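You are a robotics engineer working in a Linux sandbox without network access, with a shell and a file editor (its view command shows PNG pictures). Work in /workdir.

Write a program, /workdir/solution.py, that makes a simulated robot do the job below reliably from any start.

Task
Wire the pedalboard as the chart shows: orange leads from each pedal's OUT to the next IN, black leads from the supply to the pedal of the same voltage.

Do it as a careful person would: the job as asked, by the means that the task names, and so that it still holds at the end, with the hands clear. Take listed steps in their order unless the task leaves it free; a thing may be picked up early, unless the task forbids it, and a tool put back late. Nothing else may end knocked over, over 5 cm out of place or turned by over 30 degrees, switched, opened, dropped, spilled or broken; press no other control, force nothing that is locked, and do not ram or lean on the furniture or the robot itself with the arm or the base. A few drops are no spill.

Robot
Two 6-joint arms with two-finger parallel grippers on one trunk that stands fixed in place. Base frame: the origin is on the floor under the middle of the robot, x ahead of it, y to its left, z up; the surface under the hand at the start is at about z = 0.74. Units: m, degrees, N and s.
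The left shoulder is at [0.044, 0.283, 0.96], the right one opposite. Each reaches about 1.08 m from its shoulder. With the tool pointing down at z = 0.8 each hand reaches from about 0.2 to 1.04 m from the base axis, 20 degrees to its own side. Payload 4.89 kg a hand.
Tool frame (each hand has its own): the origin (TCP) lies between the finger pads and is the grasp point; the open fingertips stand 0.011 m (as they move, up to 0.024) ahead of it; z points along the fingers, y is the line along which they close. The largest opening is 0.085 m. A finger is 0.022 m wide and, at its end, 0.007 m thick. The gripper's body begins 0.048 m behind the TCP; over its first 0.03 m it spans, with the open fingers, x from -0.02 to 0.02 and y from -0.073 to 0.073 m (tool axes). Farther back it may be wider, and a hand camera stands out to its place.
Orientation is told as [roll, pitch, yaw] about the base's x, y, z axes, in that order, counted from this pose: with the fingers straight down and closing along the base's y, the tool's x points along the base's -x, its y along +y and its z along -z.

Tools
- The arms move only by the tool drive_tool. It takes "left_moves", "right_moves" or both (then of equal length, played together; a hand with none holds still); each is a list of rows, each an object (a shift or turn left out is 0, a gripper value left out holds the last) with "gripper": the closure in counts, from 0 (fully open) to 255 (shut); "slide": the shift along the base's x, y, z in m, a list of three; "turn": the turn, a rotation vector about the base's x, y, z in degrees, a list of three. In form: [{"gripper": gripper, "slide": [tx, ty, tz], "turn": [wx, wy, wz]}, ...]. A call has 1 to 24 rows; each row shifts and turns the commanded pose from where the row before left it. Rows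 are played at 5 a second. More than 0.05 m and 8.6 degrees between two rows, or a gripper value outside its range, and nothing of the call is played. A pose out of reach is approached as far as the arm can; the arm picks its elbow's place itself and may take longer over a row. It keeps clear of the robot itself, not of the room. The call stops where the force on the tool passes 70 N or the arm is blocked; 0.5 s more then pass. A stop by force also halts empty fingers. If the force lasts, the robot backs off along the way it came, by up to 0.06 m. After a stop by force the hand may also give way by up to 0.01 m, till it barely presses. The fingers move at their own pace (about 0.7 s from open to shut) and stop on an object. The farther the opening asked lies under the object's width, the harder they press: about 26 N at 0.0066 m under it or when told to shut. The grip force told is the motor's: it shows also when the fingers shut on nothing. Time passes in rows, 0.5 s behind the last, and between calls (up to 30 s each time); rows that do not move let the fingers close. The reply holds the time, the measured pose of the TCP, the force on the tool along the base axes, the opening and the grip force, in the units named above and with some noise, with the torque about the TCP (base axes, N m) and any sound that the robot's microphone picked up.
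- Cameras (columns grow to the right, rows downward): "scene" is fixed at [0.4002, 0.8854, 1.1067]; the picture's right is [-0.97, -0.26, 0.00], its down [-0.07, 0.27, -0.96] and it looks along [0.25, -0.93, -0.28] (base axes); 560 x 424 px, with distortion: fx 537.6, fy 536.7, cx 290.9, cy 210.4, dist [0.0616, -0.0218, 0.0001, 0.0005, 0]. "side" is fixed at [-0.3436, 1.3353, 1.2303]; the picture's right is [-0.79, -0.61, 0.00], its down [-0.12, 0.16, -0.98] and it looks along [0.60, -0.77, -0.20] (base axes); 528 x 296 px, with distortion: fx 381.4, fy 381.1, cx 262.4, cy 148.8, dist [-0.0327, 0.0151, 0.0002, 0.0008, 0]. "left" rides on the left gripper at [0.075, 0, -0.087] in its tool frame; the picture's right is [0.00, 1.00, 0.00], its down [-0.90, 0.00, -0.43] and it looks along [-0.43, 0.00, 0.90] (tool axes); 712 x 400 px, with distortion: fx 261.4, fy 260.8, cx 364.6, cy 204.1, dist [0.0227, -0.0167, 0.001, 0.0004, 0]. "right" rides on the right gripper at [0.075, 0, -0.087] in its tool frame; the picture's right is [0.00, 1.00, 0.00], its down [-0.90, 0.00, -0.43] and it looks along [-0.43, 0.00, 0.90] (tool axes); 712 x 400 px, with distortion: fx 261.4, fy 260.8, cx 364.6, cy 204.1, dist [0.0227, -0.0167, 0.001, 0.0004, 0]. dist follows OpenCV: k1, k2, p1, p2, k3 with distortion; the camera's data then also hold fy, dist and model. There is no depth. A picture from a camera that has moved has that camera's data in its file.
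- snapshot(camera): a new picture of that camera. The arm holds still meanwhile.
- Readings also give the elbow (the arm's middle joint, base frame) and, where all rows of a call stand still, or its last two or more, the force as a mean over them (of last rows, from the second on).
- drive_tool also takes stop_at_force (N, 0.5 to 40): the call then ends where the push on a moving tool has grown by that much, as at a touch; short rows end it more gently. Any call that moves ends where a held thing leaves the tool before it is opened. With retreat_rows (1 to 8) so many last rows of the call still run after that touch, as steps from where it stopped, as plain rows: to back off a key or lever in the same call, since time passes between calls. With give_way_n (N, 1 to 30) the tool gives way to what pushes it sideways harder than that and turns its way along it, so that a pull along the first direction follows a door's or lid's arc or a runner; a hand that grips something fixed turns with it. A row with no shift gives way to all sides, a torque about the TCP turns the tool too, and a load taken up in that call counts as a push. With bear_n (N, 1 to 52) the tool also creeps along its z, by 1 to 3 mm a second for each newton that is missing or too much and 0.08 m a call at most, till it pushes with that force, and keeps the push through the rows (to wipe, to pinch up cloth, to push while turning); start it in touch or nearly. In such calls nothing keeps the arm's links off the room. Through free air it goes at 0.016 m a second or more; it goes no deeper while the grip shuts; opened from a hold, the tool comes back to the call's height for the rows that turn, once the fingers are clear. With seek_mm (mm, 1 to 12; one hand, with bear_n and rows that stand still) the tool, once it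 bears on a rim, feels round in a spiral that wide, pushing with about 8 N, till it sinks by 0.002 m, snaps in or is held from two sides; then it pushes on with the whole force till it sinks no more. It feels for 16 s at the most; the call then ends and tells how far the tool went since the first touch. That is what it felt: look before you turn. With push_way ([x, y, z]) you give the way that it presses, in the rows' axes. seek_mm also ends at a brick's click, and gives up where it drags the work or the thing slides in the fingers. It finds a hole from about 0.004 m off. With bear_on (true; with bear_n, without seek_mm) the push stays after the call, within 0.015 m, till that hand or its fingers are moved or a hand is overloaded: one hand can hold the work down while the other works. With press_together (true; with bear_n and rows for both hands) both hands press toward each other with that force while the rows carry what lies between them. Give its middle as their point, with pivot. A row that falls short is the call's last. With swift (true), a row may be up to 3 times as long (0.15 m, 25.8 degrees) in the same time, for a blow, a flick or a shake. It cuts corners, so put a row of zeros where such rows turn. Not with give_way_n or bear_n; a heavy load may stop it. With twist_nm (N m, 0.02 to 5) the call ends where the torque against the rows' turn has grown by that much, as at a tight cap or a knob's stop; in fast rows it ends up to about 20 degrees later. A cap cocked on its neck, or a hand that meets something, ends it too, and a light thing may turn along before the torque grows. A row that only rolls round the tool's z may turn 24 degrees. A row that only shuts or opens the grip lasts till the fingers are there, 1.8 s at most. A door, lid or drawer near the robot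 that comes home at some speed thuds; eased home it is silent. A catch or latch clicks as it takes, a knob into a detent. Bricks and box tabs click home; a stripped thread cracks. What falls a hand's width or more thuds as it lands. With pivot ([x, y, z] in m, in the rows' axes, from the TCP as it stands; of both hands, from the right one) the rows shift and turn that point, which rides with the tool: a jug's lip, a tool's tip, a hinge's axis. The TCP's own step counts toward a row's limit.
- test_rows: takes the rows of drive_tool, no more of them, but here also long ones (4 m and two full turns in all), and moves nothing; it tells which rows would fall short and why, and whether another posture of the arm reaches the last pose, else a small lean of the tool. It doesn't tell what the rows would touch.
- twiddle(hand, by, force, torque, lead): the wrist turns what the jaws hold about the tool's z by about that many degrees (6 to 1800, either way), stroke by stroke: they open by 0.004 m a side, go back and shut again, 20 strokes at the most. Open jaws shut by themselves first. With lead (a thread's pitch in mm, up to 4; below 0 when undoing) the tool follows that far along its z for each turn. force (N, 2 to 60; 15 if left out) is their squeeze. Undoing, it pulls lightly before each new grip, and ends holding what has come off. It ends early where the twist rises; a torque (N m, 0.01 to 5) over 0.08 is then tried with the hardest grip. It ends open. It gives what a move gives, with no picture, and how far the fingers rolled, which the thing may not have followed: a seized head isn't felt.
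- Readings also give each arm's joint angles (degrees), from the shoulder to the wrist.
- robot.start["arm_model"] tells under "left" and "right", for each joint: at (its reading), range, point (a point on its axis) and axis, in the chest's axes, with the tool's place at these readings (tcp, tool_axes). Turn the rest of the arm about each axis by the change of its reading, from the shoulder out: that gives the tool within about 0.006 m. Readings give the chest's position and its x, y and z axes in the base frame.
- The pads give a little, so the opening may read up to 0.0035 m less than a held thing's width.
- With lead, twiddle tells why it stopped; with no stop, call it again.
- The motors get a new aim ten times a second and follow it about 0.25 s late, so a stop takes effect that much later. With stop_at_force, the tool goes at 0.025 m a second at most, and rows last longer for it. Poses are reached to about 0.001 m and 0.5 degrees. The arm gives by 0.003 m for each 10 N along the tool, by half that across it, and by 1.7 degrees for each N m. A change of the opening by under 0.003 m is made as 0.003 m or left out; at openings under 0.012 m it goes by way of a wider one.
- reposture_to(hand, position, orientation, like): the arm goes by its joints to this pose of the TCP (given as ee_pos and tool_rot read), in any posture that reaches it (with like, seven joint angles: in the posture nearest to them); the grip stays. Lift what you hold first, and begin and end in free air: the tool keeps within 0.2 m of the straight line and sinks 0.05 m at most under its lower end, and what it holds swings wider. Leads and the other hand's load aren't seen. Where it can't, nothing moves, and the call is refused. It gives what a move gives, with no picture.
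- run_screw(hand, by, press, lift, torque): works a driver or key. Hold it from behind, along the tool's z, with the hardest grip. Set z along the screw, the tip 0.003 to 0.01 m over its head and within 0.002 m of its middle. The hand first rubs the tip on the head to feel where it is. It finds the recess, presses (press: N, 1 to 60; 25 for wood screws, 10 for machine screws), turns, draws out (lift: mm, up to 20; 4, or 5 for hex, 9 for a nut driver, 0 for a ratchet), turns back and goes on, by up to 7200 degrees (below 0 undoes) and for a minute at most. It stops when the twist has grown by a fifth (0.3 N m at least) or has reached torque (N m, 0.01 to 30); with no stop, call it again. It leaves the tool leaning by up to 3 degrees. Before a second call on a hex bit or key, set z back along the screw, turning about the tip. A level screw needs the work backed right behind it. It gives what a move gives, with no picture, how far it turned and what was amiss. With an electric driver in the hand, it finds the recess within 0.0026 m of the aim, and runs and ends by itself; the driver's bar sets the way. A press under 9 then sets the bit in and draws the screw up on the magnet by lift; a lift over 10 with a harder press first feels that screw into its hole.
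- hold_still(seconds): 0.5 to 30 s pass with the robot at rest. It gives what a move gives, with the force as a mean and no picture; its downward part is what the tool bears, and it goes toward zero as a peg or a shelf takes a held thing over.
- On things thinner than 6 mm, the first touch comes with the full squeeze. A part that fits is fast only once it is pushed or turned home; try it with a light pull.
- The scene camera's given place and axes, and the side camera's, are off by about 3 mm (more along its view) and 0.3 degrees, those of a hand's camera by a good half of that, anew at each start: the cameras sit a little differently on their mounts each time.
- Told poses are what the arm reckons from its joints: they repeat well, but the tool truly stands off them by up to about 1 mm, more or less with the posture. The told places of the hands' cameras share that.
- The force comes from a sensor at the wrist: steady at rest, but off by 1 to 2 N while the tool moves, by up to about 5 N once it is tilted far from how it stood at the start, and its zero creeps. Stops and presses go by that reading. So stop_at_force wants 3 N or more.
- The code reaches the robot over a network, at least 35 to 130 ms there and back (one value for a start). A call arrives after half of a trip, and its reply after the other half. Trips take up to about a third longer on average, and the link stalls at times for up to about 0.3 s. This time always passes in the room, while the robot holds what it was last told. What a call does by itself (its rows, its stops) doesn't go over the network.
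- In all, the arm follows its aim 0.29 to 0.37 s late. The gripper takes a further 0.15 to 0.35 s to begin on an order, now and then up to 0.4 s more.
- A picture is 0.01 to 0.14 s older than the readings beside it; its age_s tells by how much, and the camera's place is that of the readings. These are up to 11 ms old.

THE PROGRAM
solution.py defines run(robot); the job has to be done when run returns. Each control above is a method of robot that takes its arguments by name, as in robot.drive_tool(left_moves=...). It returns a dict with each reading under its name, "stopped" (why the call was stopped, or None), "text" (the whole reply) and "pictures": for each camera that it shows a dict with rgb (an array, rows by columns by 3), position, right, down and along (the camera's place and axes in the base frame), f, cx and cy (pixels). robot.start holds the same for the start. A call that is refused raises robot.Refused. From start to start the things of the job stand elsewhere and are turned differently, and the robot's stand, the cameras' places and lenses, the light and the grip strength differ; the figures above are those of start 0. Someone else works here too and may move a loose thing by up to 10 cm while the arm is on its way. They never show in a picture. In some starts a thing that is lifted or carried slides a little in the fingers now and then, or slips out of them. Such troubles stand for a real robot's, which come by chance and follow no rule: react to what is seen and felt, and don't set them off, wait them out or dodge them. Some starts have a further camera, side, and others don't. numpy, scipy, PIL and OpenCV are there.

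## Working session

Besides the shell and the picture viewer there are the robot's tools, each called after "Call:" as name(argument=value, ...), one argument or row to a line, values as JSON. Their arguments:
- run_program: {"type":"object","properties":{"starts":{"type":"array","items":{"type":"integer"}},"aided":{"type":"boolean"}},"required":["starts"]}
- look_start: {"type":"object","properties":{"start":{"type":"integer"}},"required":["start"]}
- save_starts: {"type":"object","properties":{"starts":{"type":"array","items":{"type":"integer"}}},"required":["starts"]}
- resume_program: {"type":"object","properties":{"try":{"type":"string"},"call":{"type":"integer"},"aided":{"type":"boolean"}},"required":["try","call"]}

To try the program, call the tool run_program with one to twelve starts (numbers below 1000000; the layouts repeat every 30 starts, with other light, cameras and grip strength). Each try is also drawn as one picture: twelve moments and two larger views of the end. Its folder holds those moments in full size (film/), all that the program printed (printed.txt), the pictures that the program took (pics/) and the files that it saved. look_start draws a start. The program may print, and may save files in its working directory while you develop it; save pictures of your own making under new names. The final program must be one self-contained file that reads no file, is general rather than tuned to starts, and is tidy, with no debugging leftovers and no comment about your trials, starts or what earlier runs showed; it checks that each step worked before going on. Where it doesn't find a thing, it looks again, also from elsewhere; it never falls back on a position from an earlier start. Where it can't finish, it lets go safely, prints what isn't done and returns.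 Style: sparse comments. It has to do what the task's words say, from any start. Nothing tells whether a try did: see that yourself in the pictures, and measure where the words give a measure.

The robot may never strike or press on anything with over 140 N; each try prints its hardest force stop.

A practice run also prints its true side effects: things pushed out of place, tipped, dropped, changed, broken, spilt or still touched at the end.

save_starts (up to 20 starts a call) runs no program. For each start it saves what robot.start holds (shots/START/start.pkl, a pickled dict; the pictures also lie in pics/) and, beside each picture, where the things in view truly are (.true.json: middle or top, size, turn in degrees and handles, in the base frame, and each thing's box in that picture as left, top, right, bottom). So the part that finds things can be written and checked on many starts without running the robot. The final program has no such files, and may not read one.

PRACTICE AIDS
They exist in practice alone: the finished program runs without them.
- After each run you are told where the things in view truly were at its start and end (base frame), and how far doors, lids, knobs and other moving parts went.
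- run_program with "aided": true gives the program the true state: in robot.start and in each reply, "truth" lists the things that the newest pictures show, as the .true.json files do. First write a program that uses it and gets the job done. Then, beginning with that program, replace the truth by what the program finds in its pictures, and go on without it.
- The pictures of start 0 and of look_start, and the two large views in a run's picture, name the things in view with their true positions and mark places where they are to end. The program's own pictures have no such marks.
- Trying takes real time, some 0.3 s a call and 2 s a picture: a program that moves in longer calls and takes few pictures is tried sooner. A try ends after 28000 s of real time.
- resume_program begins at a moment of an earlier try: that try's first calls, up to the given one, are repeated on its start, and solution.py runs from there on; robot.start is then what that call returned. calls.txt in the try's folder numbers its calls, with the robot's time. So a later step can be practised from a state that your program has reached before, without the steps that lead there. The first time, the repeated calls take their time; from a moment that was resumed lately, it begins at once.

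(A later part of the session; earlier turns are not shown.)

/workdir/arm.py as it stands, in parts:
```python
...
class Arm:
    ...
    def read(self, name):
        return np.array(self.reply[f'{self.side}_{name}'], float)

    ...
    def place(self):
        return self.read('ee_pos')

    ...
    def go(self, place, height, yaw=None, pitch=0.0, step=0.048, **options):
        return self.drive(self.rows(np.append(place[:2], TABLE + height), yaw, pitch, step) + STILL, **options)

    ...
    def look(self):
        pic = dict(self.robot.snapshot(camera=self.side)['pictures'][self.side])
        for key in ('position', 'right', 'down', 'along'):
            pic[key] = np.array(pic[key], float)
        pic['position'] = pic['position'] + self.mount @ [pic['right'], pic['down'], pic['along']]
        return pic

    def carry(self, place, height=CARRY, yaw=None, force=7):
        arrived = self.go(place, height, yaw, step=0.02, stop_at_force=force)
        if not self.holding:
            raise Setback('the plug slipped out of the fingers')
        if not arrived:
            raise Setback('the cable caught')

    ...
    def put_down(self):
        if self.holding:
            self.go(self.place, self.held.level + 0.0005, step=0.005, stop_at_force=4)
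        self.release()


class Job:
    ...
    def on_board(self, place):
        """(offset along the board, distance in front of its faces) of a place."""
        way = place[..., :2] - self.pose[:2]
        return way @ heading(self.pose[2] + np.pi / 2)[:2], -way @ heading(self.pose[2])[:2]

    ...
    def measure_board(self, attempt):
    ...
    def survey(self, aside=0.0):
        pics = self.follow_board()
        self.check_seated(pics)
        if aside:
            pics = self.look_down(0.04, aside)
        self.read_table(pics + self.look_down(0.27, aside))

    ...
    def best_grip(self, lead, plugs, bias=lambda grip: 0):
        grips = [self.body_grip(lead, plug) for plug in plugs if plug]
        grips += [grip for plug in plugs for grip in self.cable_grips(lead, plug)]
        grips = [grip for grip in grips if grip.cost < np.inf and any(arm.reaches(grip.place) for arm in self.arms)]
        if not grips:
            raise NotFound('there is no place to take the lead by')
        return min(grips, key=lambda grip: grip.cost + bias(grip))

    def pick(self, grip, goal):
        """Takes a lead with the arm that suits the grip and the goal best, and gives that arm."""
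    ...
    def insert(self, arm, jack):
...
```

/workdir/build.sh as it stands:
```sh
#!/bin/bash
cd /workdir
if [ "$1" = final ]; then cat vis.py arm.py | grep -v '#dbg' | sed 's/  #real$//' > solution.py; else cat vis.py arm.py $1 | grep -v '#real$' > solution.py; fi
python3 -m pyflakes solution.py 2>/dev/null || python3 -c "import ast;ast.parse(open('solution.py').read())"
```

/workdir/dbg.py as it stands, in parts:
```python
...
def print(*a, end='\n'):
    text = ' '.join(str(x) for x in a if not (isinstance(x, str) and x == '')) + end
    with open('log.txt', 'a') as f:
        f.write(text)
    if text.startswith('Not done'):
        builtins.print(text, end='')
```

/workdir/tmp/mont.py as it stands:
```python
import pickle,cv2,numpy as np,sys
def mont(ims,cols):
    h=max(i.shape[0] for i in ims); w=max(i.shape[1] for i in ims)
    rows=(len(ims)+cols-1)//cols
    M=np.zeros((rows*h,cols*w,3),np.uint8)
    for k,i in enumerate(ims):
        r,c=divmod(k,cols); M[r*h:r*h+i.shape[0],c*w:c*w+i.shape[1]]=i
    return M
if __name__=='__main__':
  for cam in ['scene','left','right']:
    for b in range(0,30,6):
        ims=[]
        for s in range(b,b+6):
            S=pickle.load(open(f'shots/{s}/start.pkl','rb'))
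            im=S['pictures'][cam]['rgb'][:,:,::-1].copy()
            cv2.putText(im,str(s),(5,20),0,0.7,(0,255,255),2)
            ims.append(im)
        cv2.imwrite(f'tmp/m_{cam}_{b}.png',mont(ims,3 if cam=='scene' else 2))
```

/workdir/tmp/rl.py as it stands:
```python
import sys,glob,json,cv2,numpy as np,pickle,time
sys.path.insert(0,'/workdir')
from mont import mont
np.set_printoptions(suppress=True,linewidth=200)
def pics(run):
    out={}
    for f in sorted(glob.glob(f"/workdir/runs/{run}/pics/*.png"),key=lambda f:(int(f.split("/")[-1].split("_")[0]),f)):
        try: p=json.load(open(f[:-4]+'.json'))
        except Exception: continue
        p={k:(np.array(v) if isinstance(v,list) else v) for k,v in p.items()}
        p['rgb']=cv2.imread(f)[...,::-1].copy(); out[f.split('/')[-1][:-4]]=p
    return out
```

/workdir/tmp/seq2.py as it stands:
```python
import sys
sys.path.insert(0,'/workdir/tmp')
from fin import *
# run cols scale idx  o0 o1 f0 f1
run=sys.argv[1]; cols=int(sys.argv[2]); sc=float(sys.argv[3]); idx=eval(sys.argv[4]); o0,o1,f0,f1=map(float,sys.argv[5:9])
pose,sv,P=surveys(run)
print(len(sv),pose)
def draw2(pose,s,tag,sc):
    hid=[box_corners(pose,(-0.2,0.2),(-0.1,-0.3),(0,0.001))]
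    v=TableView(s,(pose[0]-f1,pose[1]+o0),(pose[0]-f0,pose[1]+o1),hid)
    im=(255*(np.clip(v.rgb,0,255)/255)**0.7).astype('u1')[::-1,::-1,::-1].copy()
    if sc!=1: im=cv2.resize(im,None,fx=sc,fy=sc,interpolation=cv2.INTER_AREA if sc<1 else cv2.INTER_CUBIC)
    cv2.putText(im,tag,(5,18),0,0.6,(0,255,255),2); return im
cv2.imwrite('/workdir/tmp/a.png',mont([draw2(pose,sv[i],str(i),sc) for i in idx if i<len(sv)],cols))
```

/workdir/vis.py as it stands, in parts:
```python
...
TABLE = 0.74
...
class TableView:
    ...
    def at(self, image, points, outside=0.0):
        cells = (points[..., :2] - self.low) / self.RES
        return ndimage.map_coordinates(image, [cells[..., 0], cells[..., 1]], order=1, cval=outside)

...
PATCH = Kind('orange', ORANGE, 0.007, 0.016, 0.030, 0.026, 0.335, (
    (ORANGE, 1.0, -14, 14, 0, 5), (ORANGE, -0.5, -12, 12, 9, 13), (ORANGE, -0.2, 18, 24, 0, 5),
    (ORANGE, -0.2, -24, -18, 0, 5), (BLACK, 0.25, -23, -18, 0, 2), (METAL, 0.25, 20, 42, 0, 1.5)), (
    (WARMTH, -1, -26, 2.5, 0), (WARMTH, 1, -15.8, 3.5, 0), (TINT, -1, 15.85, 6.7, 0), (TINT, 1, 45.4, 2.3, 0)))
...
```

Call:
run_program(
  starts=[4,6,7,9,29,22],
)

```text
start 4: the program ran to its end; ended at 87 s after 59 calls; force stops 0; side effects: none; picture: runs/019_start4/film.png
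truly, at the start (base frame, m): patch lead middle [0.746, 0.256, 0.743]; patch plug middle [0.675, 0.351, 0.747], turned 34.0 degrees; patch plug middle [0.713, 0.37, 0.747], turned -155.0 degrees; patch lead middle [0.648, -0.039, 0.743]; patch plug middle [0.597, 0.068, 0.747], turned 23.0 degrees; patch plug middle [0.638, 0.08, 0.747], turned 159.0 degrees; patch lead middle [0.635, -0.354, 0.743]; patch plug middle [0.597, -0.241, 0.747], turned 16.0 degrees; patch plug middle [0.639, -0.235, 0.747], turned 155.0 degrees; power lead middle [0.56, 0.284, 0.743]; power plug middle [0.537, 0.39, 0.746], turned 27.0 degrees; power plug middle [0.579, 0.391, 0.746], turned 7.0 degrees; power lead middle [0.47, -0.029, 0.743]; power plug middle [0.488, 0.078, 0.746], turned 6.0 degrees; power plug middle [0.527, 0.064, 0.746], turned -15.0 degrees; power lead middle [0.474, -0.245, 0.743]
truly, at the end (base frame, m): patch lead middle [0.746, 0.256, 0.743]; patch plug middle [0.678, 0.353, 0.747], turned 25.0 degrees; patch plug middle [0.713, 0.37, 0.747], turned -155.0 degrees; patch lead middle [0.719, 0.29, 0.751]; patch plug middle [0.595, 0.321, 0.747], turned 64.0 degrees; patch plug middle [0.641, 0.373, 0.749], turned 29.0 degrees; patch lead middle [0.635, -0.354, 0.743]; patch plug middle [0.597, -0.241, 0.747], turned 16.0 degrees; patch plug middle [0.639, -0.235, 0.747], turned 155.0 degrees; power lead middle [0.563, 0.285, 0.742]; power plug middle [0.537, 0.39, 0.746], turned 140.0 degrees; power plug middle [0.579, 0.392, 0.746], turned 13.0 degrees; power lead middle [0.47, -0.029, 0.743]; power plug middle [0.488, 0.078, 0.746], turned 6.0 degrees; power plug middle [0.527, 0.064, 0.746], turned -15.0 degrees; power lead middle [0.474, -0.245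, 0.743]
[ 0.6922 -0.0267 -0.0363] [ 0.6929 -0.0276 -0.0357] (19, 17) [[-0.0, 0.0005, 0.0018], [0.0009, 0.0012, -0.0018]]
[5, 5, 0]  l@10,6,106 c0.0     F 1 1 1 1 1 2 1 1 1 0 1 1 1 w14.1 [ 0.2  0.  -0. ] [0, 0, 0]

start 6: the program ran to its end; ended at 66 s after 50 calls; force stops 0; side effects: none; picture: runs/019_start6/film.png
truly, at the start (base frame, m): patch lead middle [0.745, 0.209, 0.743]; patch plug middle [0.714, 0.324, 0.747], turned 171.0 degrees; patch plug middle [0.756, 0.327, 0.747], turned 173.0 degrees; patch lead middle [0.671, -0.16, 0.743]; patch plug middle [0.653, -0.047, 0.747], turned 14.0 degrees; patch plug middle [0.695, -0.047, 0.747], turned 83.0 degrees; patch lead middle [0.671, -0.35, 0.745]; patch plug middle [0.655, -0.232, 0.747], turned -122.0 degrees; patch plug middle [0.697, -0.234, 0.747], turned 38.0 degrees; power lead middle [0.595, 0.198, 0.743]; power plug middle [0.545, 0.295, 0.746], turned 43.0 degrees; power plug middle [0.585, 0.306, 0.746], turned 22.0 degrees; power lead middle [0.608, -0.064, 0.743]; power plug middle [0.567, 0.037, 0.746], turned 38.0 degrees; power plug middle [0.608, 0.045, 0.746], turned 28.0 degrees; power lead middle [0.643, -0.341, 0.742]
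truly, at the end (base frame, m): patch lead middle [0.727, 0.238, 0.757]; patch plug middle [0.669, 0.15, 0.747], turned 106.0 degrees; patch plug middle [0.733, 0.353, 0.747], turned 178.0 degrees; patch lead middle [0.671, -0.16, 0.743]; patch plug middle [0.653, -0.047, 0.747], turned 14.0 degrees; patch plug middle [0.695, -0.047, 0.747], turned 83.0 degrees; patch lead middle [0.671, -0.35, 0.745]; patch plug middle [0.655, -0.232, 0.747], turned -122.0 degrees; patch plug middle [0.697, -0.234, 0.747], turned 38.0 degrees; power lead middle [0.595, 0.198, 0.743]; power plug middle [0.545, 0.295, 0.746], turned 43.0 degrees; power plug middle [0.585, 0.306, 0.746], turned 38.0 degrees; power lead middle [0.608, -0.064, 0.743]; power plug middle [0.567, 0.037, 0.746], turned 38.0 degrees; power plug middle [0.608, 0.045, 0.746], turned 28.0 degrees; power lead middle [0.643, -0.341, 0.742]
[ 0.732  -0.0479 -0.0234] [ 0.7313 -0.0466 -0.0237] (19, 17) [[-0.0005, -0.0004, -0.0024], [-0.0004, 0.0006, -0.0007]]
[0, 0, 5]  l@36,-2,96 c0.0     F 4 8 8 12 14 12 12 14 13 15 w14.0 board [ 4.3  1.8 -4.5] 0.99
[ 4.3  1.8 -1. ] [0, 0, 12]

start 7: the program ran to its end; ended at 86 s after 61 calls; force stops 0; side effects: none; picture: runs/019_start7/film.png
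truly, at the start (base frame, m): patch lead middle [0.679, 0.249, 0.743]; patch plug middle [0.648, 0.364, 0.747], turned 6.0 degrees; patch plug middle [0.69, 0.368, 0.747], turned 170.0 degrees; patch lead middle [0.553, -0.001, 0.744]; patch plug middle [0.545, 0.118, 0.747], turned 179.0 degrees; patch plug middle [0.586, 0.114, 0.747], turned 173.0 degrees; patch lead middle [0.55, -0.265, 0.743]; patch plug middle [0.548, -0.147, 0.747], turned -1.0 degrees; patch plug middle [0.589, -0.153, 0.747], turned 137.0 degrees; power lead middle [0.489, 0.171, 0.743]; power plug middle [0.421, 0.256, 0.746], turned 48.0 degrees; power plug middle [0.458, 0.275, 0.746], turned 84.0 degrees; power lead middle [0.507, 0.042, 0.743]; power plug middle [0.423, 0.111, 0.746], turned 42.0 degrees; power plug middle [0.456, 0.138, 0.746], turned -155.0 degrees; power lead middle [0.445, -0.196, 0.743]
truly, at the end (base frame, m): patch lead middle [0.694, 0.32, 0.752]; patch plug middle [0.605, 0.397, 0.747], turned -130.0 degrees; patch plug middle [0.652, 0.393, 0.747], turned 20.0 degrees; patch lead middle [0.553, -0.001, 0.744]; patch plug middle [0.545, 0.118, 0.747], turned 179.0 degrees; patch plug middle [0.586, 0.114, 0.747], turned 173.0 degrees; patch lead middle [0.55, -0.265, 0.743]; patch plug middle [0.548, -0.147, 0.747], turned -1.0 degrees; patch plug middle [0.589, -0.153, 0.747], turned 137.0 degrees; power lead middle [0.489, 0.171, 0.743]; power plug middle [0.421, 0.256, 0.746], turned 48.0 degrees; power plug middle [0.458, 0.275, 0.746], turned 84.0 degrees; power lead middle [0.507, 0.042, 0.743]; power plug middle [0.423, 0.111, 0.746], turned 42.0 degrees; power plug middle [0.456, 0.138, 0.746], turned -155.0 degrees; power lead middle [0.445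, -0.196, 0.743]
[ 0.6256 -0.0058  0.0128] [ 0.6272 -0.0063  0.0097] (18, 16) [[0.0006, -0.0016, 0.0021], [-0.0016, 0.0004, -0.0002]]
[0, 12, 0]  l@36,-7,96 c0.0     F 4 6 7 8 8 7 8 7 7 5 5 3 3 4 4 3 w13.9 [-0.3  0.4  0.1] [0, 0, 0]

start 9: the program ran to its end; ended at 87 s after 66 calls; force stops 0; side effects: none; picture: runs/019_start9/film.png
truly, at the start (base frame, m): patch lead middle [0.666, 0.144, 0.743]; patch plug middle [0.707, 0.255, 0.747], turned -27.0 degrees; patch plug middle [0.743, 0.234, 0.747], turned -28.0 degrees; patch lead middle [0.624, -0.13, 0.743]; patch plug middle [0.604, -0.013, 0.747], turned 11.0 degrees; patch plug middle [0.646, -0.013, 0.747], turned 141.0 degrees; patch lead middle [0.638, -0.365, 0.743]; patch plug middle [0.593, -0.255, 0.747], turned 21.0 degrees; patch plug middle [0.634, -0.246, 0.747], turned 155.0 degrees; power lead middle [0.515, 0.093, 0.742]; power plug middle [0.462, 0.166, 0.746], turned 25.0 degrees; power plug middle [0.504, 0.171, 0.746], turned 12.0 degrees; power lead middle [0.571, -0.058, 0.742]; power plug middle [0.526, 0.034, 0.746], turned 169.0 degrees; power plug middle [0.563, 0.053, 0.746], turned 40.0 degrees; power lead middle [0.417, -0.244, 0.743]
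truly, at the end (base frame, m): patch lead middle [0.622, 0.216, 0.748]; patch plug middle [0.688, 0.328, 0.747], turned 143.0 degrees; patch plug middle [0.712, 0.269, 0.748], turned -54.0 degrees; patch lead middle [0.624, -0.13, 0.743]; patch plug middle [0.604, -0.013, 0.747], turned 11.0 degrees; patch plug middle [0.646, -0.013, 0.747], turned 141.0 degrees; patch lead middle [0.638, -0.365, 0.743]; patch plug middle [0.593, -0.255, 0.747], turned 21.0 degrees; patch plug middle [0.634, -0.246, 0.747], turned 155.0 degrees; power lead middle [0.515, 0.093, 0.742]; power plug middle [0.462, 0.166, 0.746], turned 25.0 degrees; power plug middle [0.504, 0.171, 0.746], turned 12.0 degrees; power lead middle [0.571, -0.058, 0.742]; power plug middle [0.526, 0.034, 0.746], turned 169.0 degrees; power plug middle [0.563, 0.053, 0.746], turned 40.0 degrees; power lead middle [0.417, -0.244, 0.743]
[ 0.6881 -0.1194  0.0264] [ 0.6877 -0.1172  0.0276] (19, 16) [[0.0001, -0.0, 0.0009], [-0.0001, -0.0002, -0.0019]]
[7, 0, 0]  l@34,-6,60 c0.0     F 6 7 9 8 9 9 9 4 4 4 4 4 4 4 4 4 5 w13.6 board [ 17.5   8.1 -18.6] 0.99
[17.3  7.9 -4.1] [0, 0, 0]

start 29: the program ran to its end; ended at 77 s after 55 calls; force stops 0; side effects: none; picture: runs/019_start29/film.png
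truly, at the start (base frame, m): patch lead middle [0.665, 0.211, 0.743]; patch plug middle [0.601, 0.311, 0.747], turned 44.0 degrees; patch plug middle [0.64, 0.327, 0.747], turned 174.0 degrees; patch lead middle [0.579, -0.11, 0.743]; patch plug middle [0.554, 0.006, 0.747], turned 10.0 degrees; patch plug middle [0.596, 0.007, 0.747], turned 144.0 degrees; patch lead middle [0.571, -0.349, 0.743]; patch plug middle [0.539, -0.234, 0.747], turned 13.0 degrees; patch plug middle [0.581, -0.23, 0.747], turned 147.0 degrees; power lead middle [0.475, 0.168, 0.743]; power plug middle [0.429, 0.266, 0.746], turned 40.0 degrees; power plug middle [0.469, 0.276, 0.746], turned 20.0 degrees; power lead middle [0.468, -0.215, 0.743]; power plug middle [0.43, -0.113, 0.746], turned 19.0 degrees; power plug middle [0.471, -0.106, 0.746], turned 147.0 degrees; power lead middle [0.452, -0.333, 0.743]
truly, at the end (base frame, m): patch lead middle [0.651, 0.252, 0.752]; patch plug middle [0.566, 0.336, 0.747], turned -144.0 degrees; patch plug middle [0.601, 0.336, 0.747], turned 32.0 degrees; patch lead middle [0.579, -0.11, 0.743]; patch plug middle [0.554, 0.006, 0.747], turned 10.0 degrees; patch plug middle [0.596, 0.007, 0.747], turned 144.0 degrees; patch lead middle [0.571, -0.349, 0.743]; patch plug middle [0.539, -0.234, 0.747], turned 13.0 degrees; patch plug middle [0.581, -0.23, 0.747], turned 147.0 degrees; power lead middle [0.475, 0.168, 0.743]; power plug middle [0.429, 0.266, 0.746], turned 40.0 degrees; power plug middle [0.469, 0.276, 0.746], turned 20.0 degrees; power lead middle [0.468, -0.215, 0.743]; power plug middle [0.43, -0.113, 0.746], turned 19.0 degrees; power plug middle [0.471, -0.106, 0.746], turned 147.0 degrees; power lead middle [0.452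, -0.333, 0.743]
[ 0.6268 -0.0703  0.0144] [ 0.6266 -0.0721  0.0146] (19, 16) [[0.0, -0.0009, -0.0028], [-0.0004, -0.0017, 0.0001]]
[0, 0, 5]  l@39,-2,113 c0.0     F 3 6 8 8 8 8 7 7 7 2 2 2 2 2 2 w13.5 [-0.9 -0.   0.2] [0, 0, 0]

start 22: the program ran to its end; ended at 86 s after 61 calls; force stops 0; side effects: none; picture: runs/019_start22/film.png
truly, at the start (base frame, m): patch lead middle [0.677, 0.111, 0.743]; patch plug middle [0.603, 0.203, 0.747], turned 168.0 degrees; patch plug middle [0.639, 0.223, 0.747], turned 43.0 degrees; patch lead middle [0.606, -0.201, 0.743]; patch plug middle [0.595, -0.081, 0.747], turned -8.0 degrees; patch plug middle [0.636, -0.091, 0.747], turned 35.0 degrees; patch lead middle [0.623, -0.412, 0.744]; patch plug middle [0.602, -0.295, 0.747], turned 178.0 degrees; patch plug middle [0.646, -0.295, 0.747], turned 178.0 degrees; power lead middle [0.541, 0.228, 0.743]; power plug middle [0.54, 0.337, 0.746], turned 14.0 degrees; power plug middle [0.581, 0.329, 0.746], turned -5.0 degrees; power lead middle [0.522, -0.055, 0.743]; power plug middle [0.558, 0.048, 0.746], turned -4.0 degrees; power plug middle [0.594, 0.027, 0.746], turned -24.0 degrees; power lead middle [0.566, -0.355, 0.743]
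truly, at the end (base frame, m): patch lead middle [0.699, 0.24, 0.745]; patch plug middle [0.565, 0.222, 0.747], turned -93.0 degrees; patch plug middle [0.617, 0.327, 0.748], turned 44.0 degrees; patch lead middle [0.606, -0.201, 0.743]; patch plug middle [0.595, -0.081, 0.747], turned -8.0 degrees; patch plug middle [0.636, -0.091, 0.747], turned 35.0 degrees; patch lead middle [0.623, -0.412, 0.744]; patch plug middle [0.602, -0.295, 0.747], turned 178.0 degrees; patch plug middle [0.646, -0.295, 0.747], turned 178.0 degrees; power lead middle [0.537, 0.229, 0.743]; power plug middle [0.54, 0.337, 0.746], turned 149.0 degrees; power plug middle [0.579, 0.329, 0.746], turned -15.0 degrees; power lead middle [0.522, -0.055, 0.743]; power plug middle [0.558, 0.048, 0.746], turned -22.0 degrees; power plug middle [0.594, 0.027, 0.746], turned -24.0 degrees; power lead middle [0.566, -0.355, 0.743]
[ 0.6954 -0.0787  0.0194] [ 0.6963 -0.0803  0.0231] (19, 16) [[-0.0008, -0.0014, 0.0018], [0.001, 0.002, -0.0009]]
[0, 0, 5]  l@29,5,120 c0.0     F 7 10 11 11 11 4 4 4 4 4 4 4 4 4 4 4 4 4 w14.1 board [  8.6   5.1 -10.9] 0.98
[ 8.8  5.  -2.4] [0, 0, 0]
```

```bash
cd /workdir && python3 - <<'E'
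import sys
sys.path.insert(0,'/workdir/tmp')
from rl import *
P=pics('019_start6')
print([(k,P[k]['position'].round(2).tolist()) for k in P])
E
python3 tmp/seq2.py 019_start6 2 2.2 "[0,1]" 0.1 0.45 -0.12 0.14; ls runs/019_start6/film
```

```text
[('000_left', [0.48, 0.11, 1.15]), ('000_right', [0.46, -0.36, 1.1]), ('000_scene', [0.22, 0.72, 1.24]), ('000_side', [0.43, -0.25, 1.75]), ('002_left', [0.48, 0.22, 1.18]), ('003_right', [0.48, -0.22, 1.18]), ('005_left', [0.27, 0.2, 0.99]), ('006_right', [0.27, -0.2, 0.99]), ('009_left', [0.28, 0.22, 0.99]), ('010_right', [0.28, -0.22, 0.99]), ('012_right', [0.53, -0.07, 0.88]), ('014_left', [0.53, 0.12, 0.88]), ('015_right', [0.53, -0.21, 0.88]), ('018_left', [0.53, -0.01, 0.88]), ('020_left', [0.68, 0.22, 1.12]), ('021_right', [0.67, -0.25, 1.12]), ('024_left', [0.39, 0.23, 1.12]), ('025_right', [0.38, -0.24, 1.12]), ('029_left', [0.76, 0.26, 0.96]), ('057_left', [0.68, 0.22, 1.12]), ('058_right', [0.67, -0.25, 1.12]), ('060_left', [0.4, 0.24, 1.12]), ('061_right', [0.38, -0.23, 1.12])]
2 [ 0.72000762 -0.04912738 -0.01745329]
00_0s.png
01_5s.png
02_11s.png
03_17s.png
04_25s.png
05_30s.png
06_41s.png
07_46s.png
08_51s.png
09_57s.png
10_64s.png
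11_66s.png
```

View /workdir/tmp/a.png

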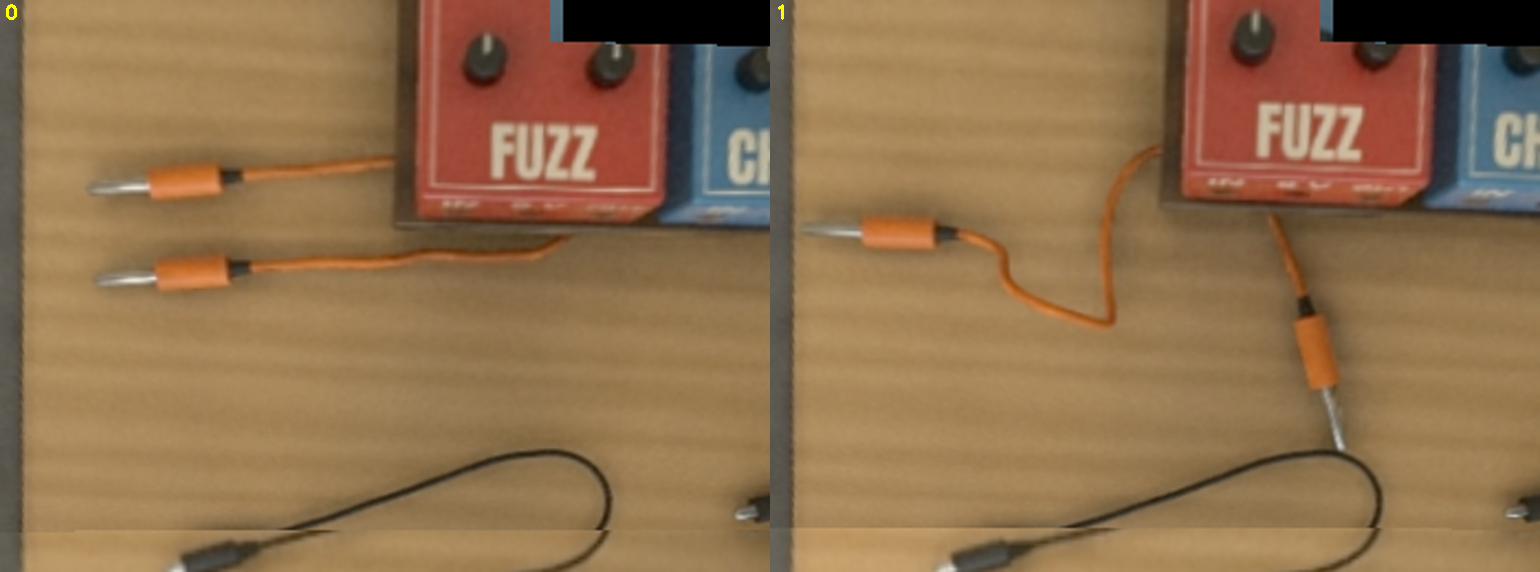

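```bash
cd /workdir && ls runs | grep -E "start(6|36|66)$"; head -c 900 runs/015_start36/log.txt; cat > exp6.py <<'E'

def run(robot):
    job = Job(robot)
    job.measure_board(0)
    arm = job.arms[0]
    job.arms[1].go(np.array([0.36, -0.5]), 0.32)
    for o, f, yaw in ((0.22, 0.03, 0), (0.0, 0.03, 0), (0.3, -0.01, -90), (0.3, -0.08, -90)):
        arm.go(arm.place, 0.2, pitch=np.radians(-50))
        p = job.at(o, f)
        arm.go(p, 0.2, job.pose[2] + np.radians(yaw), np.radians(-50))
        arm.go(p, 0.062, None, np.radians(-50), step=0.01, stop_at_force=5)
        pic = arm.look()
        print(pic['position'], job.pose)
    arm.go(arm.place, 0.2)
E
./build.sh exp6.py
```

```text
008_start6
014_start6
015_start36
016_start6
017_start66
018_start36
018_start6
019_start6
[ 0.7317 -0.0454 -0.0258] [ 0.7309 -0.0471 -0.023 ] (19, 17) [[-0.0005, -0.0012, -0.0008], [-0.0014, 0.0006, -0.0006]]

park r@-22,16,122 c0.0
park r@-20,33,91 c0.0
park l@8,17,101 c0.0
park l@10,33,89 c0.0
spread orange l@36,3,96 c0.0 SETBACK the cable caughtboard [ 6.1  2.8 -6. ] 0.99

stage l@40,7,75 c0.0
first 0.137 [37. 14.] l@36,-1,103 c0.0 SETBACK the cable caught
first 0.137 [37. 14.] l@36,0,109 c0.0 SETBACK the cable caught
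first 0.137 [37. 14.] l@36,1,113 c0.7 SETBACK the cable caught
first 0.137 [37. 14.] l@36,2,116 c0.7 SETBACK the cable caught
first 0.137 [37. 13.] l@35,2,120 c0.7 SETBACK the cable caught
first 0.137 [37. 13.] l@35,3,122 c1.4 SETBACK the cable caught
first 0.137 [37. 13.] l@35,4,124 c1.4 SETBACK the cable caughtboard [-1.2 -0.3  1.2] 0.99

first 0.137 [37. 13.] l@35,4,126 c0.7 SETBACK the cable caughtboard [-1.  -0.4  1.1] 0.99

first 0.137 [38. 13.] l@35,4,
```

Call:
run_program(
  starts=[6,0],
)

```text
start 6: the program ran to its end; ended at 56 s after 34 calls; force stops 0; side effects: none; picture: runs/020_start6/film.png
truly, at the start (base frame, m): patch lead middle [0.745, 0.209, 0.743]; patch plug middle [0.714, 0.324, 0.747], turned 171.0 degrees; patch plug middle [0.756, 0.327, 0.747], turned 173.0 degrees; patch lead middle [0.671, -0.16, 0.743]; patch plug middle [0.653, -0.047, 0.747], turned 14.0 degrees; patch plug middle [0.695, -0.047, 0.747], turned 83.0 degrees; patch lead middle [0.671, -0.35, 0.745]; patch plug middle [0.655, -0.232, 0.747], turned -122.0 degrees; patch plug middle [0.697, -0.234, 0.747], turned 38.0 degrees; power lead middle [0.595, 0.198, 0.743]; power plug middle [0.545, 0.295, 0.746], turned 43.0 degrees; power plug middle [0.585, 0.306, 0.746], turned 22.0 degrees; power lead middle [0.608, -0.064, 0.743]; power plug middle [0.567, 0.037, 0.746], turned 38.0 degrees; power plug middle [0.608, 0.045, 0.746], turned 28.0 degrees; power lead middle [0.643, -0.341, 0.742]
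truly, at the end (base frame, m): patch lead middle [0.745, 0.209, 0.743]; patch plug middle [0.714, 0.324, 0.747], turned 171.0 degrees; patch plug middle [0.756, 0.327, 0.747], turned 173.0 degrees; patch lead middle [0.671, -0.16, 0.743]; patch plug middle [0.653, -0.047, 0.747], turned 14.0 degrees; patch plug middle [0.695, -0.047, 0.747], turned 83.0 degrees; patch lead middle [0.671, -0.35, 0.745]; patch plug middle [0.655, -0.232, 0.747], turned -122.0 degrees; patch plug middle [0.697, -0.234, 0.747], turned 38.0 degrees; power lead middle [0.595, 0.198, 0.743]; power plug middle [0.545, 0.295, 0.746], turned 43.0 degrees; power plug middle [0.585, 0.306, 0.746], turned 22.0 degrees; power lead middle [0.608, -0.064, 0.743]; power plug middle [0.567, 0.037, 0.746], turned 38.0 degrees; power plug middle [0.608, 0.045, 0.746], turned 28.0 degrees; power lead middle [0.643, -0.341, 0.742]
[ 0.732  -0.0481 -0.0233] [ 0.7314 -0.0467 -0.0232] (19, 17) [[-0.0005, -0.0004, -0.0024], [-0.0005, 0.0006, -0.0007]]
[0.59075869 0.17530541 0.80135197] [ 0.73170353 -0.04741161 -0.02324778]
[ 0.58515936 -0.04429407  0.80215875] [ 0.73170353 -0.04741161 -0.02324778]
[0.75169133 0.36853891 0.8013533 ] [ 0.73170353 -0.04741161 -0.02324778]
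[0.82098529 0.3675382  0.80105001] [ 0.73170353 -0.04741161 -0.02324778]

start 0: the program ran to its end; ended at 59 s after 37 calls; force stops 0; side effects: none; picture: runs/020_start0/film.png
truly, at the start (base frame, m): patch lead middle [0.714, 0.265, 0.743]; patch plug middle [0.716, 0.38, 0.747], turned 1.0 degrees; patch plug middle [0.758, 0.378, 0.747], turned 4.0 degrees; patch lead middle [0.679, -0.027, 0.748]; patch plug middle [0.665, 0.09, 0.747], turned -170.0 degrees; patch plug middle [0.712, 0.08, 0.748], turned 173.0 degrees; patch lead middle [0.666, -0.303, 0.743]; patch plug middle [0.654, -0.185, 0.747], turned 3.0 degrees; patch plug middle [0.696, -0.188, 0.747], turned 142.0 degrees; power lead middle [0.48, 0.108, 0.743]; power plug middle [0.524, 0.207, 0.746], turned -9.0 degrees; power plug middle [0.559, 0.183, 0.746], turned -30.0 degrees; power lead middle [0.62, -0.055, 0.743]; power plug middle [0.55, 0.029, 0.746], turned 40.0 degrees; power plug middle [0.587, 0.048, 0.746], turned -162.0 degrees; power lead middle [0.444, -0.201, 0.743]
truly, at the end (base frame, m): patch lead middle [0.714, 0.265, 0.743]; patch plug middle [0.716, 0.38, 0.747], turned 1.0 degrees; patch plug middle [0.758, 0.378, 0.747], turned 4.0 degrees; patch lead middle [0.679, -0.027, 0.748]; patch plug middle [0.665, 0.09, 0.747], turned -170.0 degrees; patch plug middle [0.712, 0.08, 0.748], turned 173.0 degrees; patch lead middle [0.666, -0.303, 0.743]; patch plug middle [0.654, -0.185, 0.747], turned 3.0 degrees; patch plug middle [0.696, -0.188, 0.747], turned 142.0 degrees; power lead middle [0.48, 0.108, 0.743]; power plug middle [0.524, 0.207, 0.746], turned -9.0 degrees; power plug middle [0.559, 0.183, 0.746], turned -30.0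 degrees; power lead middle [0.62, -0.055, 0.743]; power plug middle [0.55, 0.029, 0.746], turned 40.0 degrees; power plug middle [0.587, 0.048, 0.746], turned -162.0 degrees; power lead middle [0.444, -0.201, 0.743]
[ 0.7365  0.0311 -0.0457] [ 0.7353  0.0315 -0.0383] (18, 17) [[0.0004, -0.0003, 0.0016], [0.0007, 0.0, -0.0003]]
[0.60285253 0.25609993 0.79975976] [ 0.73590228  0.03127563 -0.04199384]
[0.59325636 0.03828655 0.79946264] [ 0.73590228  0.03127563 -0.04199384]
[0.76460632 0.44394842 0.80116072] [ 0.73590228  0.03127563 -0.04199384]
[0.83399761 0.44094268 0.79977006] [ 0.73590228  0.03127563 -0.04199384]
```

```bash
cd /workdir && python3 - <<'E'
import sys
sys.path.insert(0,'/workdir/tmp')
from rl import *
ims=[]
for run in ('020_start6','020_start0'):
    P=pics(run)
    ks=[k for k in P if 'left' in k][-4:]
    for k in ([ks[0],ks[2],ks[3]] if run.endswith('6') else [ks[0]]):
        im=P[k]['rgb'][130:290,220:500,::-1]
        im=(255*(im/255)**0.55).astype('u1')
        ims.append(cv2.resize(im,None,fx=3.3,fy=3.3,interpolation=cv2.INTER_CUBIC))
cv2.imwrite('tmp/a.png',mont(ims,2))
E
```

```text
(no output)
```

View /workdir/tmp/a.png

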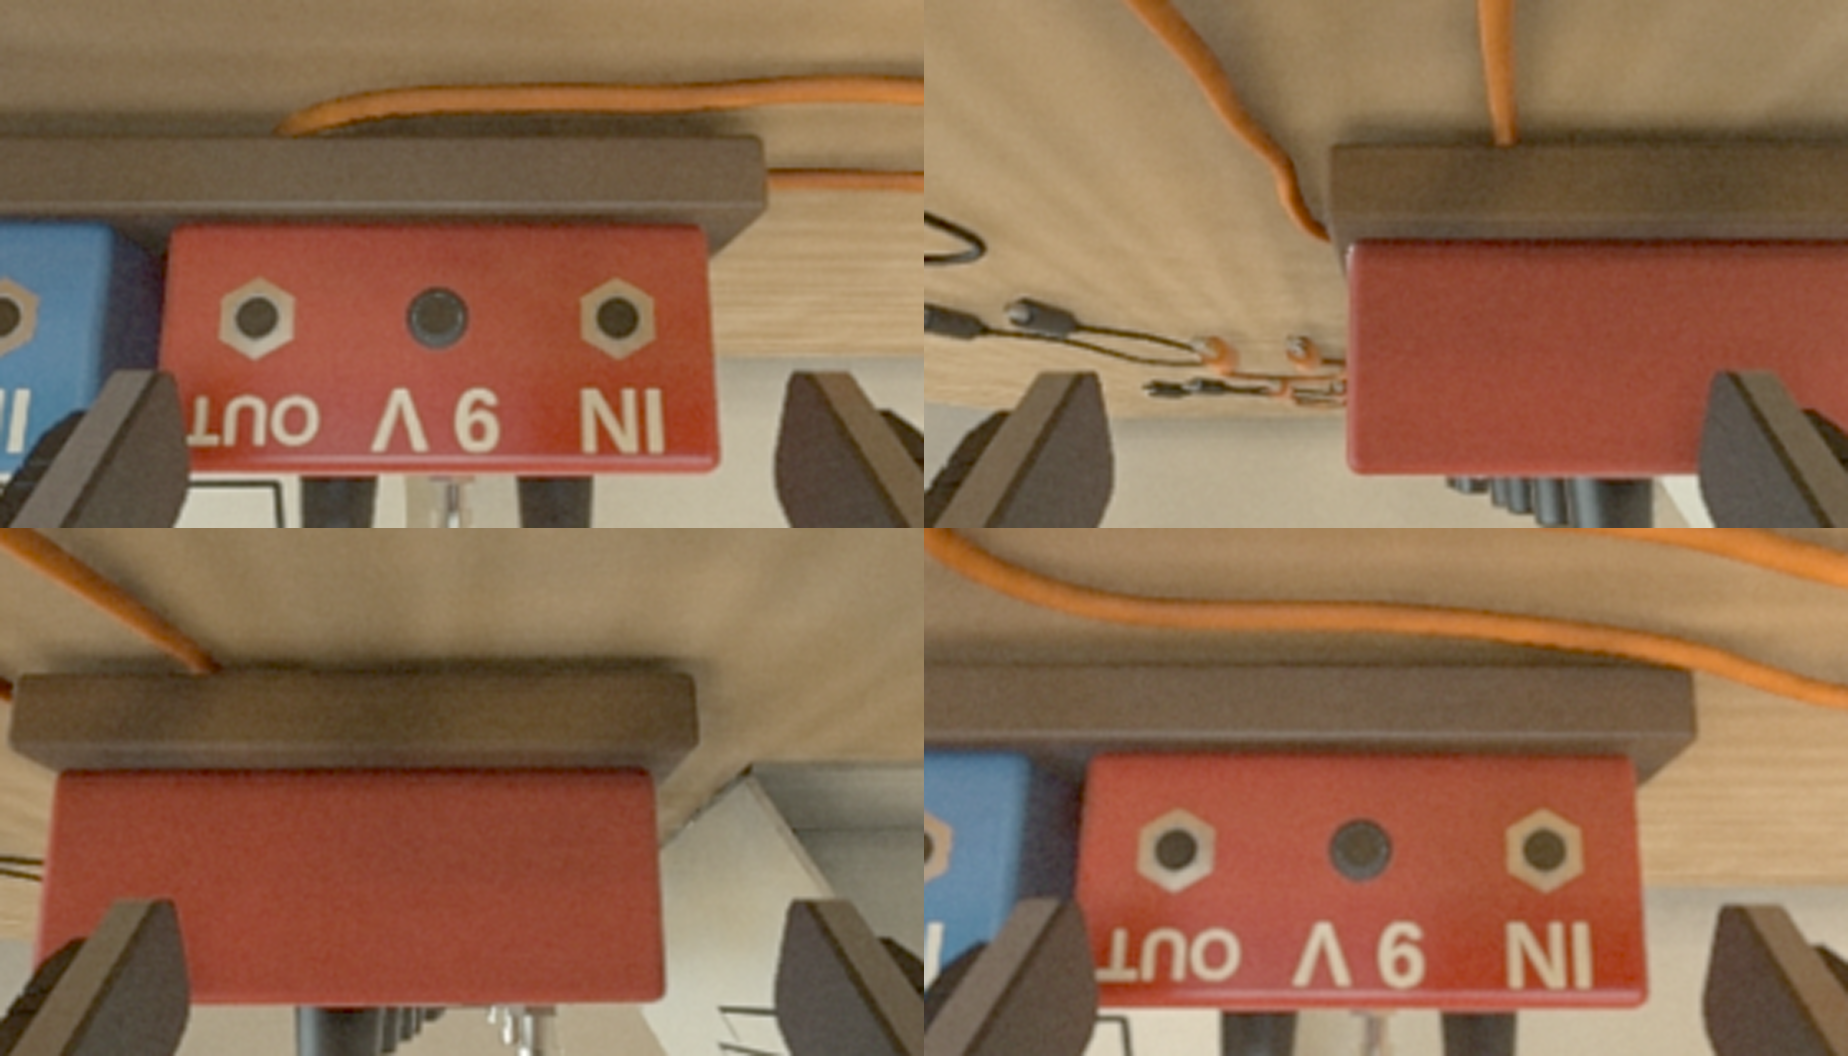

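```bash
cd /workdir && cat > exp7.py <<'E'

def run(robot):
    job = Job(robot)
    job.measure_board(0)
    job.survey()
    start = job.pose.copy()
    lead = max(job.leads[PATCH], key=lambda l: job.on_board(l.ends[0].place)[0])
    grip = job.best_grip(lead, lead.ends, lambda grip: -5 * job.on_board(grip.place)[1])
    arm = job.pick(grip, grip.place)
    arm.carry(arm.place, 0.04)
    rest = arm.read('ft_force')
    arm.carry(job.at(0.235, 0.035), 0.115, force=20)
    eye = job.arms[1]
    p = job.at(0.13, 0.06)
    eye.go(job.at(0.0, 0.15), 0.2, np.radians(25), np.radians(-50))
    h = 0.13
    while h < 0.40:
        arm.go(job.at(0.235, 0.035), h, step=0.006, stop_at_force=20)
        f = arm.read('ft_force') - rest
        print(f'{h:.2f}', f.round(0), end=' ')
        if h > 0.24:
            if eye.place[2] > TABLE + 0.1:
                eye.go(p, 0.1, None, np.radians(-50))
                eye.go(p, 0.056, None, np.radians(-50), step=0.01, stop_at_force=5)
            eye.look()
        if np.linalg.norm(f) > 24 or h > 0.3 and np.linalg.norm(f) < 5:
            break
        h += 0.012
    eye.go(job.at(0.0, 0.15), 0.2, 0.0)
    arm.go(arm.place, 0.2, step=0.006)
    arm.go(job.at(0.3, 0.1), 0.09, step=0.02)
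    arm.put_down()
    job.survey()
    print(((job.pose - start) * [1e3, 1e3, 57]).round(1))
E
./build.sh exp7.py
```

```text
(no output)
```

Call:
run_program(
  starts=[6],
)

```text
start 6: the program ran to its end; ended at 92 s after 68 calls; force stops 0; side effects: none; picture: runs/021_start6/film.png
truly, at the start (base frame, m): patch lead middle [0.745, 0.209, 0.743]; patch plug middle [0.714, 0.324, 0.747], turned 171.0 degrees; patch plug middle [0.756, 0.327, 0.747], turned 173.0 degrees; patch lead middle [0.671, -0.16, 0.743]; patch plug middle [0.653, -0.047, 0.747], turned 14.0 degrees; patch plug middle [0.695, -0.047, 0.747], turned 83.0 degrees; patch lead middle [0.671, -0.35, 0.745]; patch plug middle [0.655, -0.232, 0.747], turned -122.0 degrees; patch plug middle [0.697, -0.234, 0.747], turned 38.0 degrees; power lead middle [0.595, 0.198, 0.743]; power plug middle [0.545, 0.295, 0.746], turned 43.0 degrees; power plug middle [0.585, 0.306, 0.746], turned 22.0 degrees; power lead middle [0.608, -0.064, 0.743]; power plug middle [0.567, 0.037, 0.746], turned 38.0 degrees; power plug middle [0.608, 0.045, 0.746], turned 28.0 degrees; power lead middle [0.643, -0.341, 0.742]
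truly, at the end (base frame, m): patch lead middle [0.673, 0.216, 0.753]; patch plug middle [0.624, 0.294, 0.748], turned -6.0 degrees; patch plug middle [0.763, 0.255, 0.754], turned 150.0 degrees; patch lead middle [0.671, -0.16, 0.743]; patch plug middle [0.653, -0.047, 0.747], turned 12.0 degrees; patch plug middle [0.695, -0.047, 0.747], turned 97.0 degrees; patch lead middle [0.671, -0.35, 0.745]; patch plug middle [0.655, -0.232, 0.747], turned -122.0 degrees; patch plug middle [0.697, -0.234, 0.747], turned 38.0 degrees; power lead middle [0.595, 0.198, 0.743]; power plug middle [0.545, 0.295, 0.746], turned 43.0 degrees; power plug middle [0.585, 0.306, 0.746], turned 19.0 degrees; power lead middle [0.608, -0.064, 0.743]; power plug middle [0.567, 0.037, 0.746], turned 38.0 degrees; power plug middle [0.608, 0.045, 0.746], turned 28.0 degrees; power lead middle [0.643, -0.341, 0.742]
[ 0.7319 -0.048  -0.0243] [ 0.7313 -0.0466 -0.0243] (19, 17) [[-0.0005, -0.0004, -0.0024], [-0.0005, 0.0006, -0.0007]]
 l@36,2,97 c0.0    0.13 [ 0.  1. -0.] 0.14 [ 0.  1. -1.] 0.15 [ 1.  1. -2.] 0.17 [ 1.  0. -7.] 0.18 [  2.  -0. -10.] 0.19 [ 1.  0. -7.] 0.20 [ 2.  0. -9.] 0.21 [  2.   1. -12.] 0.23 [  2.   1. -12.] 0.24 [  2.   2. -13.] 0.25 [  1.   1. -12.] 0.26 [  1.   2. -13.] 0.27 [  2.   2. -14.] 0.29 [  2.   2. -13.] 0.30 [  2.   2. -14.] 0.31 [ 0.  1. -2.] board [-0.4 -0.9  1. ] 0.98
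[-0.4 -0.9  0.2]
```

```bash
cd /workdir && python3 - <<'E'
import sys
sys.path.insert(0,'/workdir/tmp')
from rl import *
ims=[]
P=pics('021_start6')
ks=[k for k in P if 'right' in k and P[k]['position'][2]<0.85]
print(ks)
for k in ks[:6]:
    im=P[k]['rgb'][::-1,::-1][100:260,170:450,::-1]
    im=(255*(im/255)**0.55).astype('u1')
    ims.append(cv2.resize(im,None,fx=2.8,fy=2.8,interpolation=cv2.INTER_CUBIC))
cv2.imwrite('tmp/a.png',mont(ims,2))
E
```

```text
['056_right', '058_right', '060_right', '062_right', '065_right', '067_right']
```

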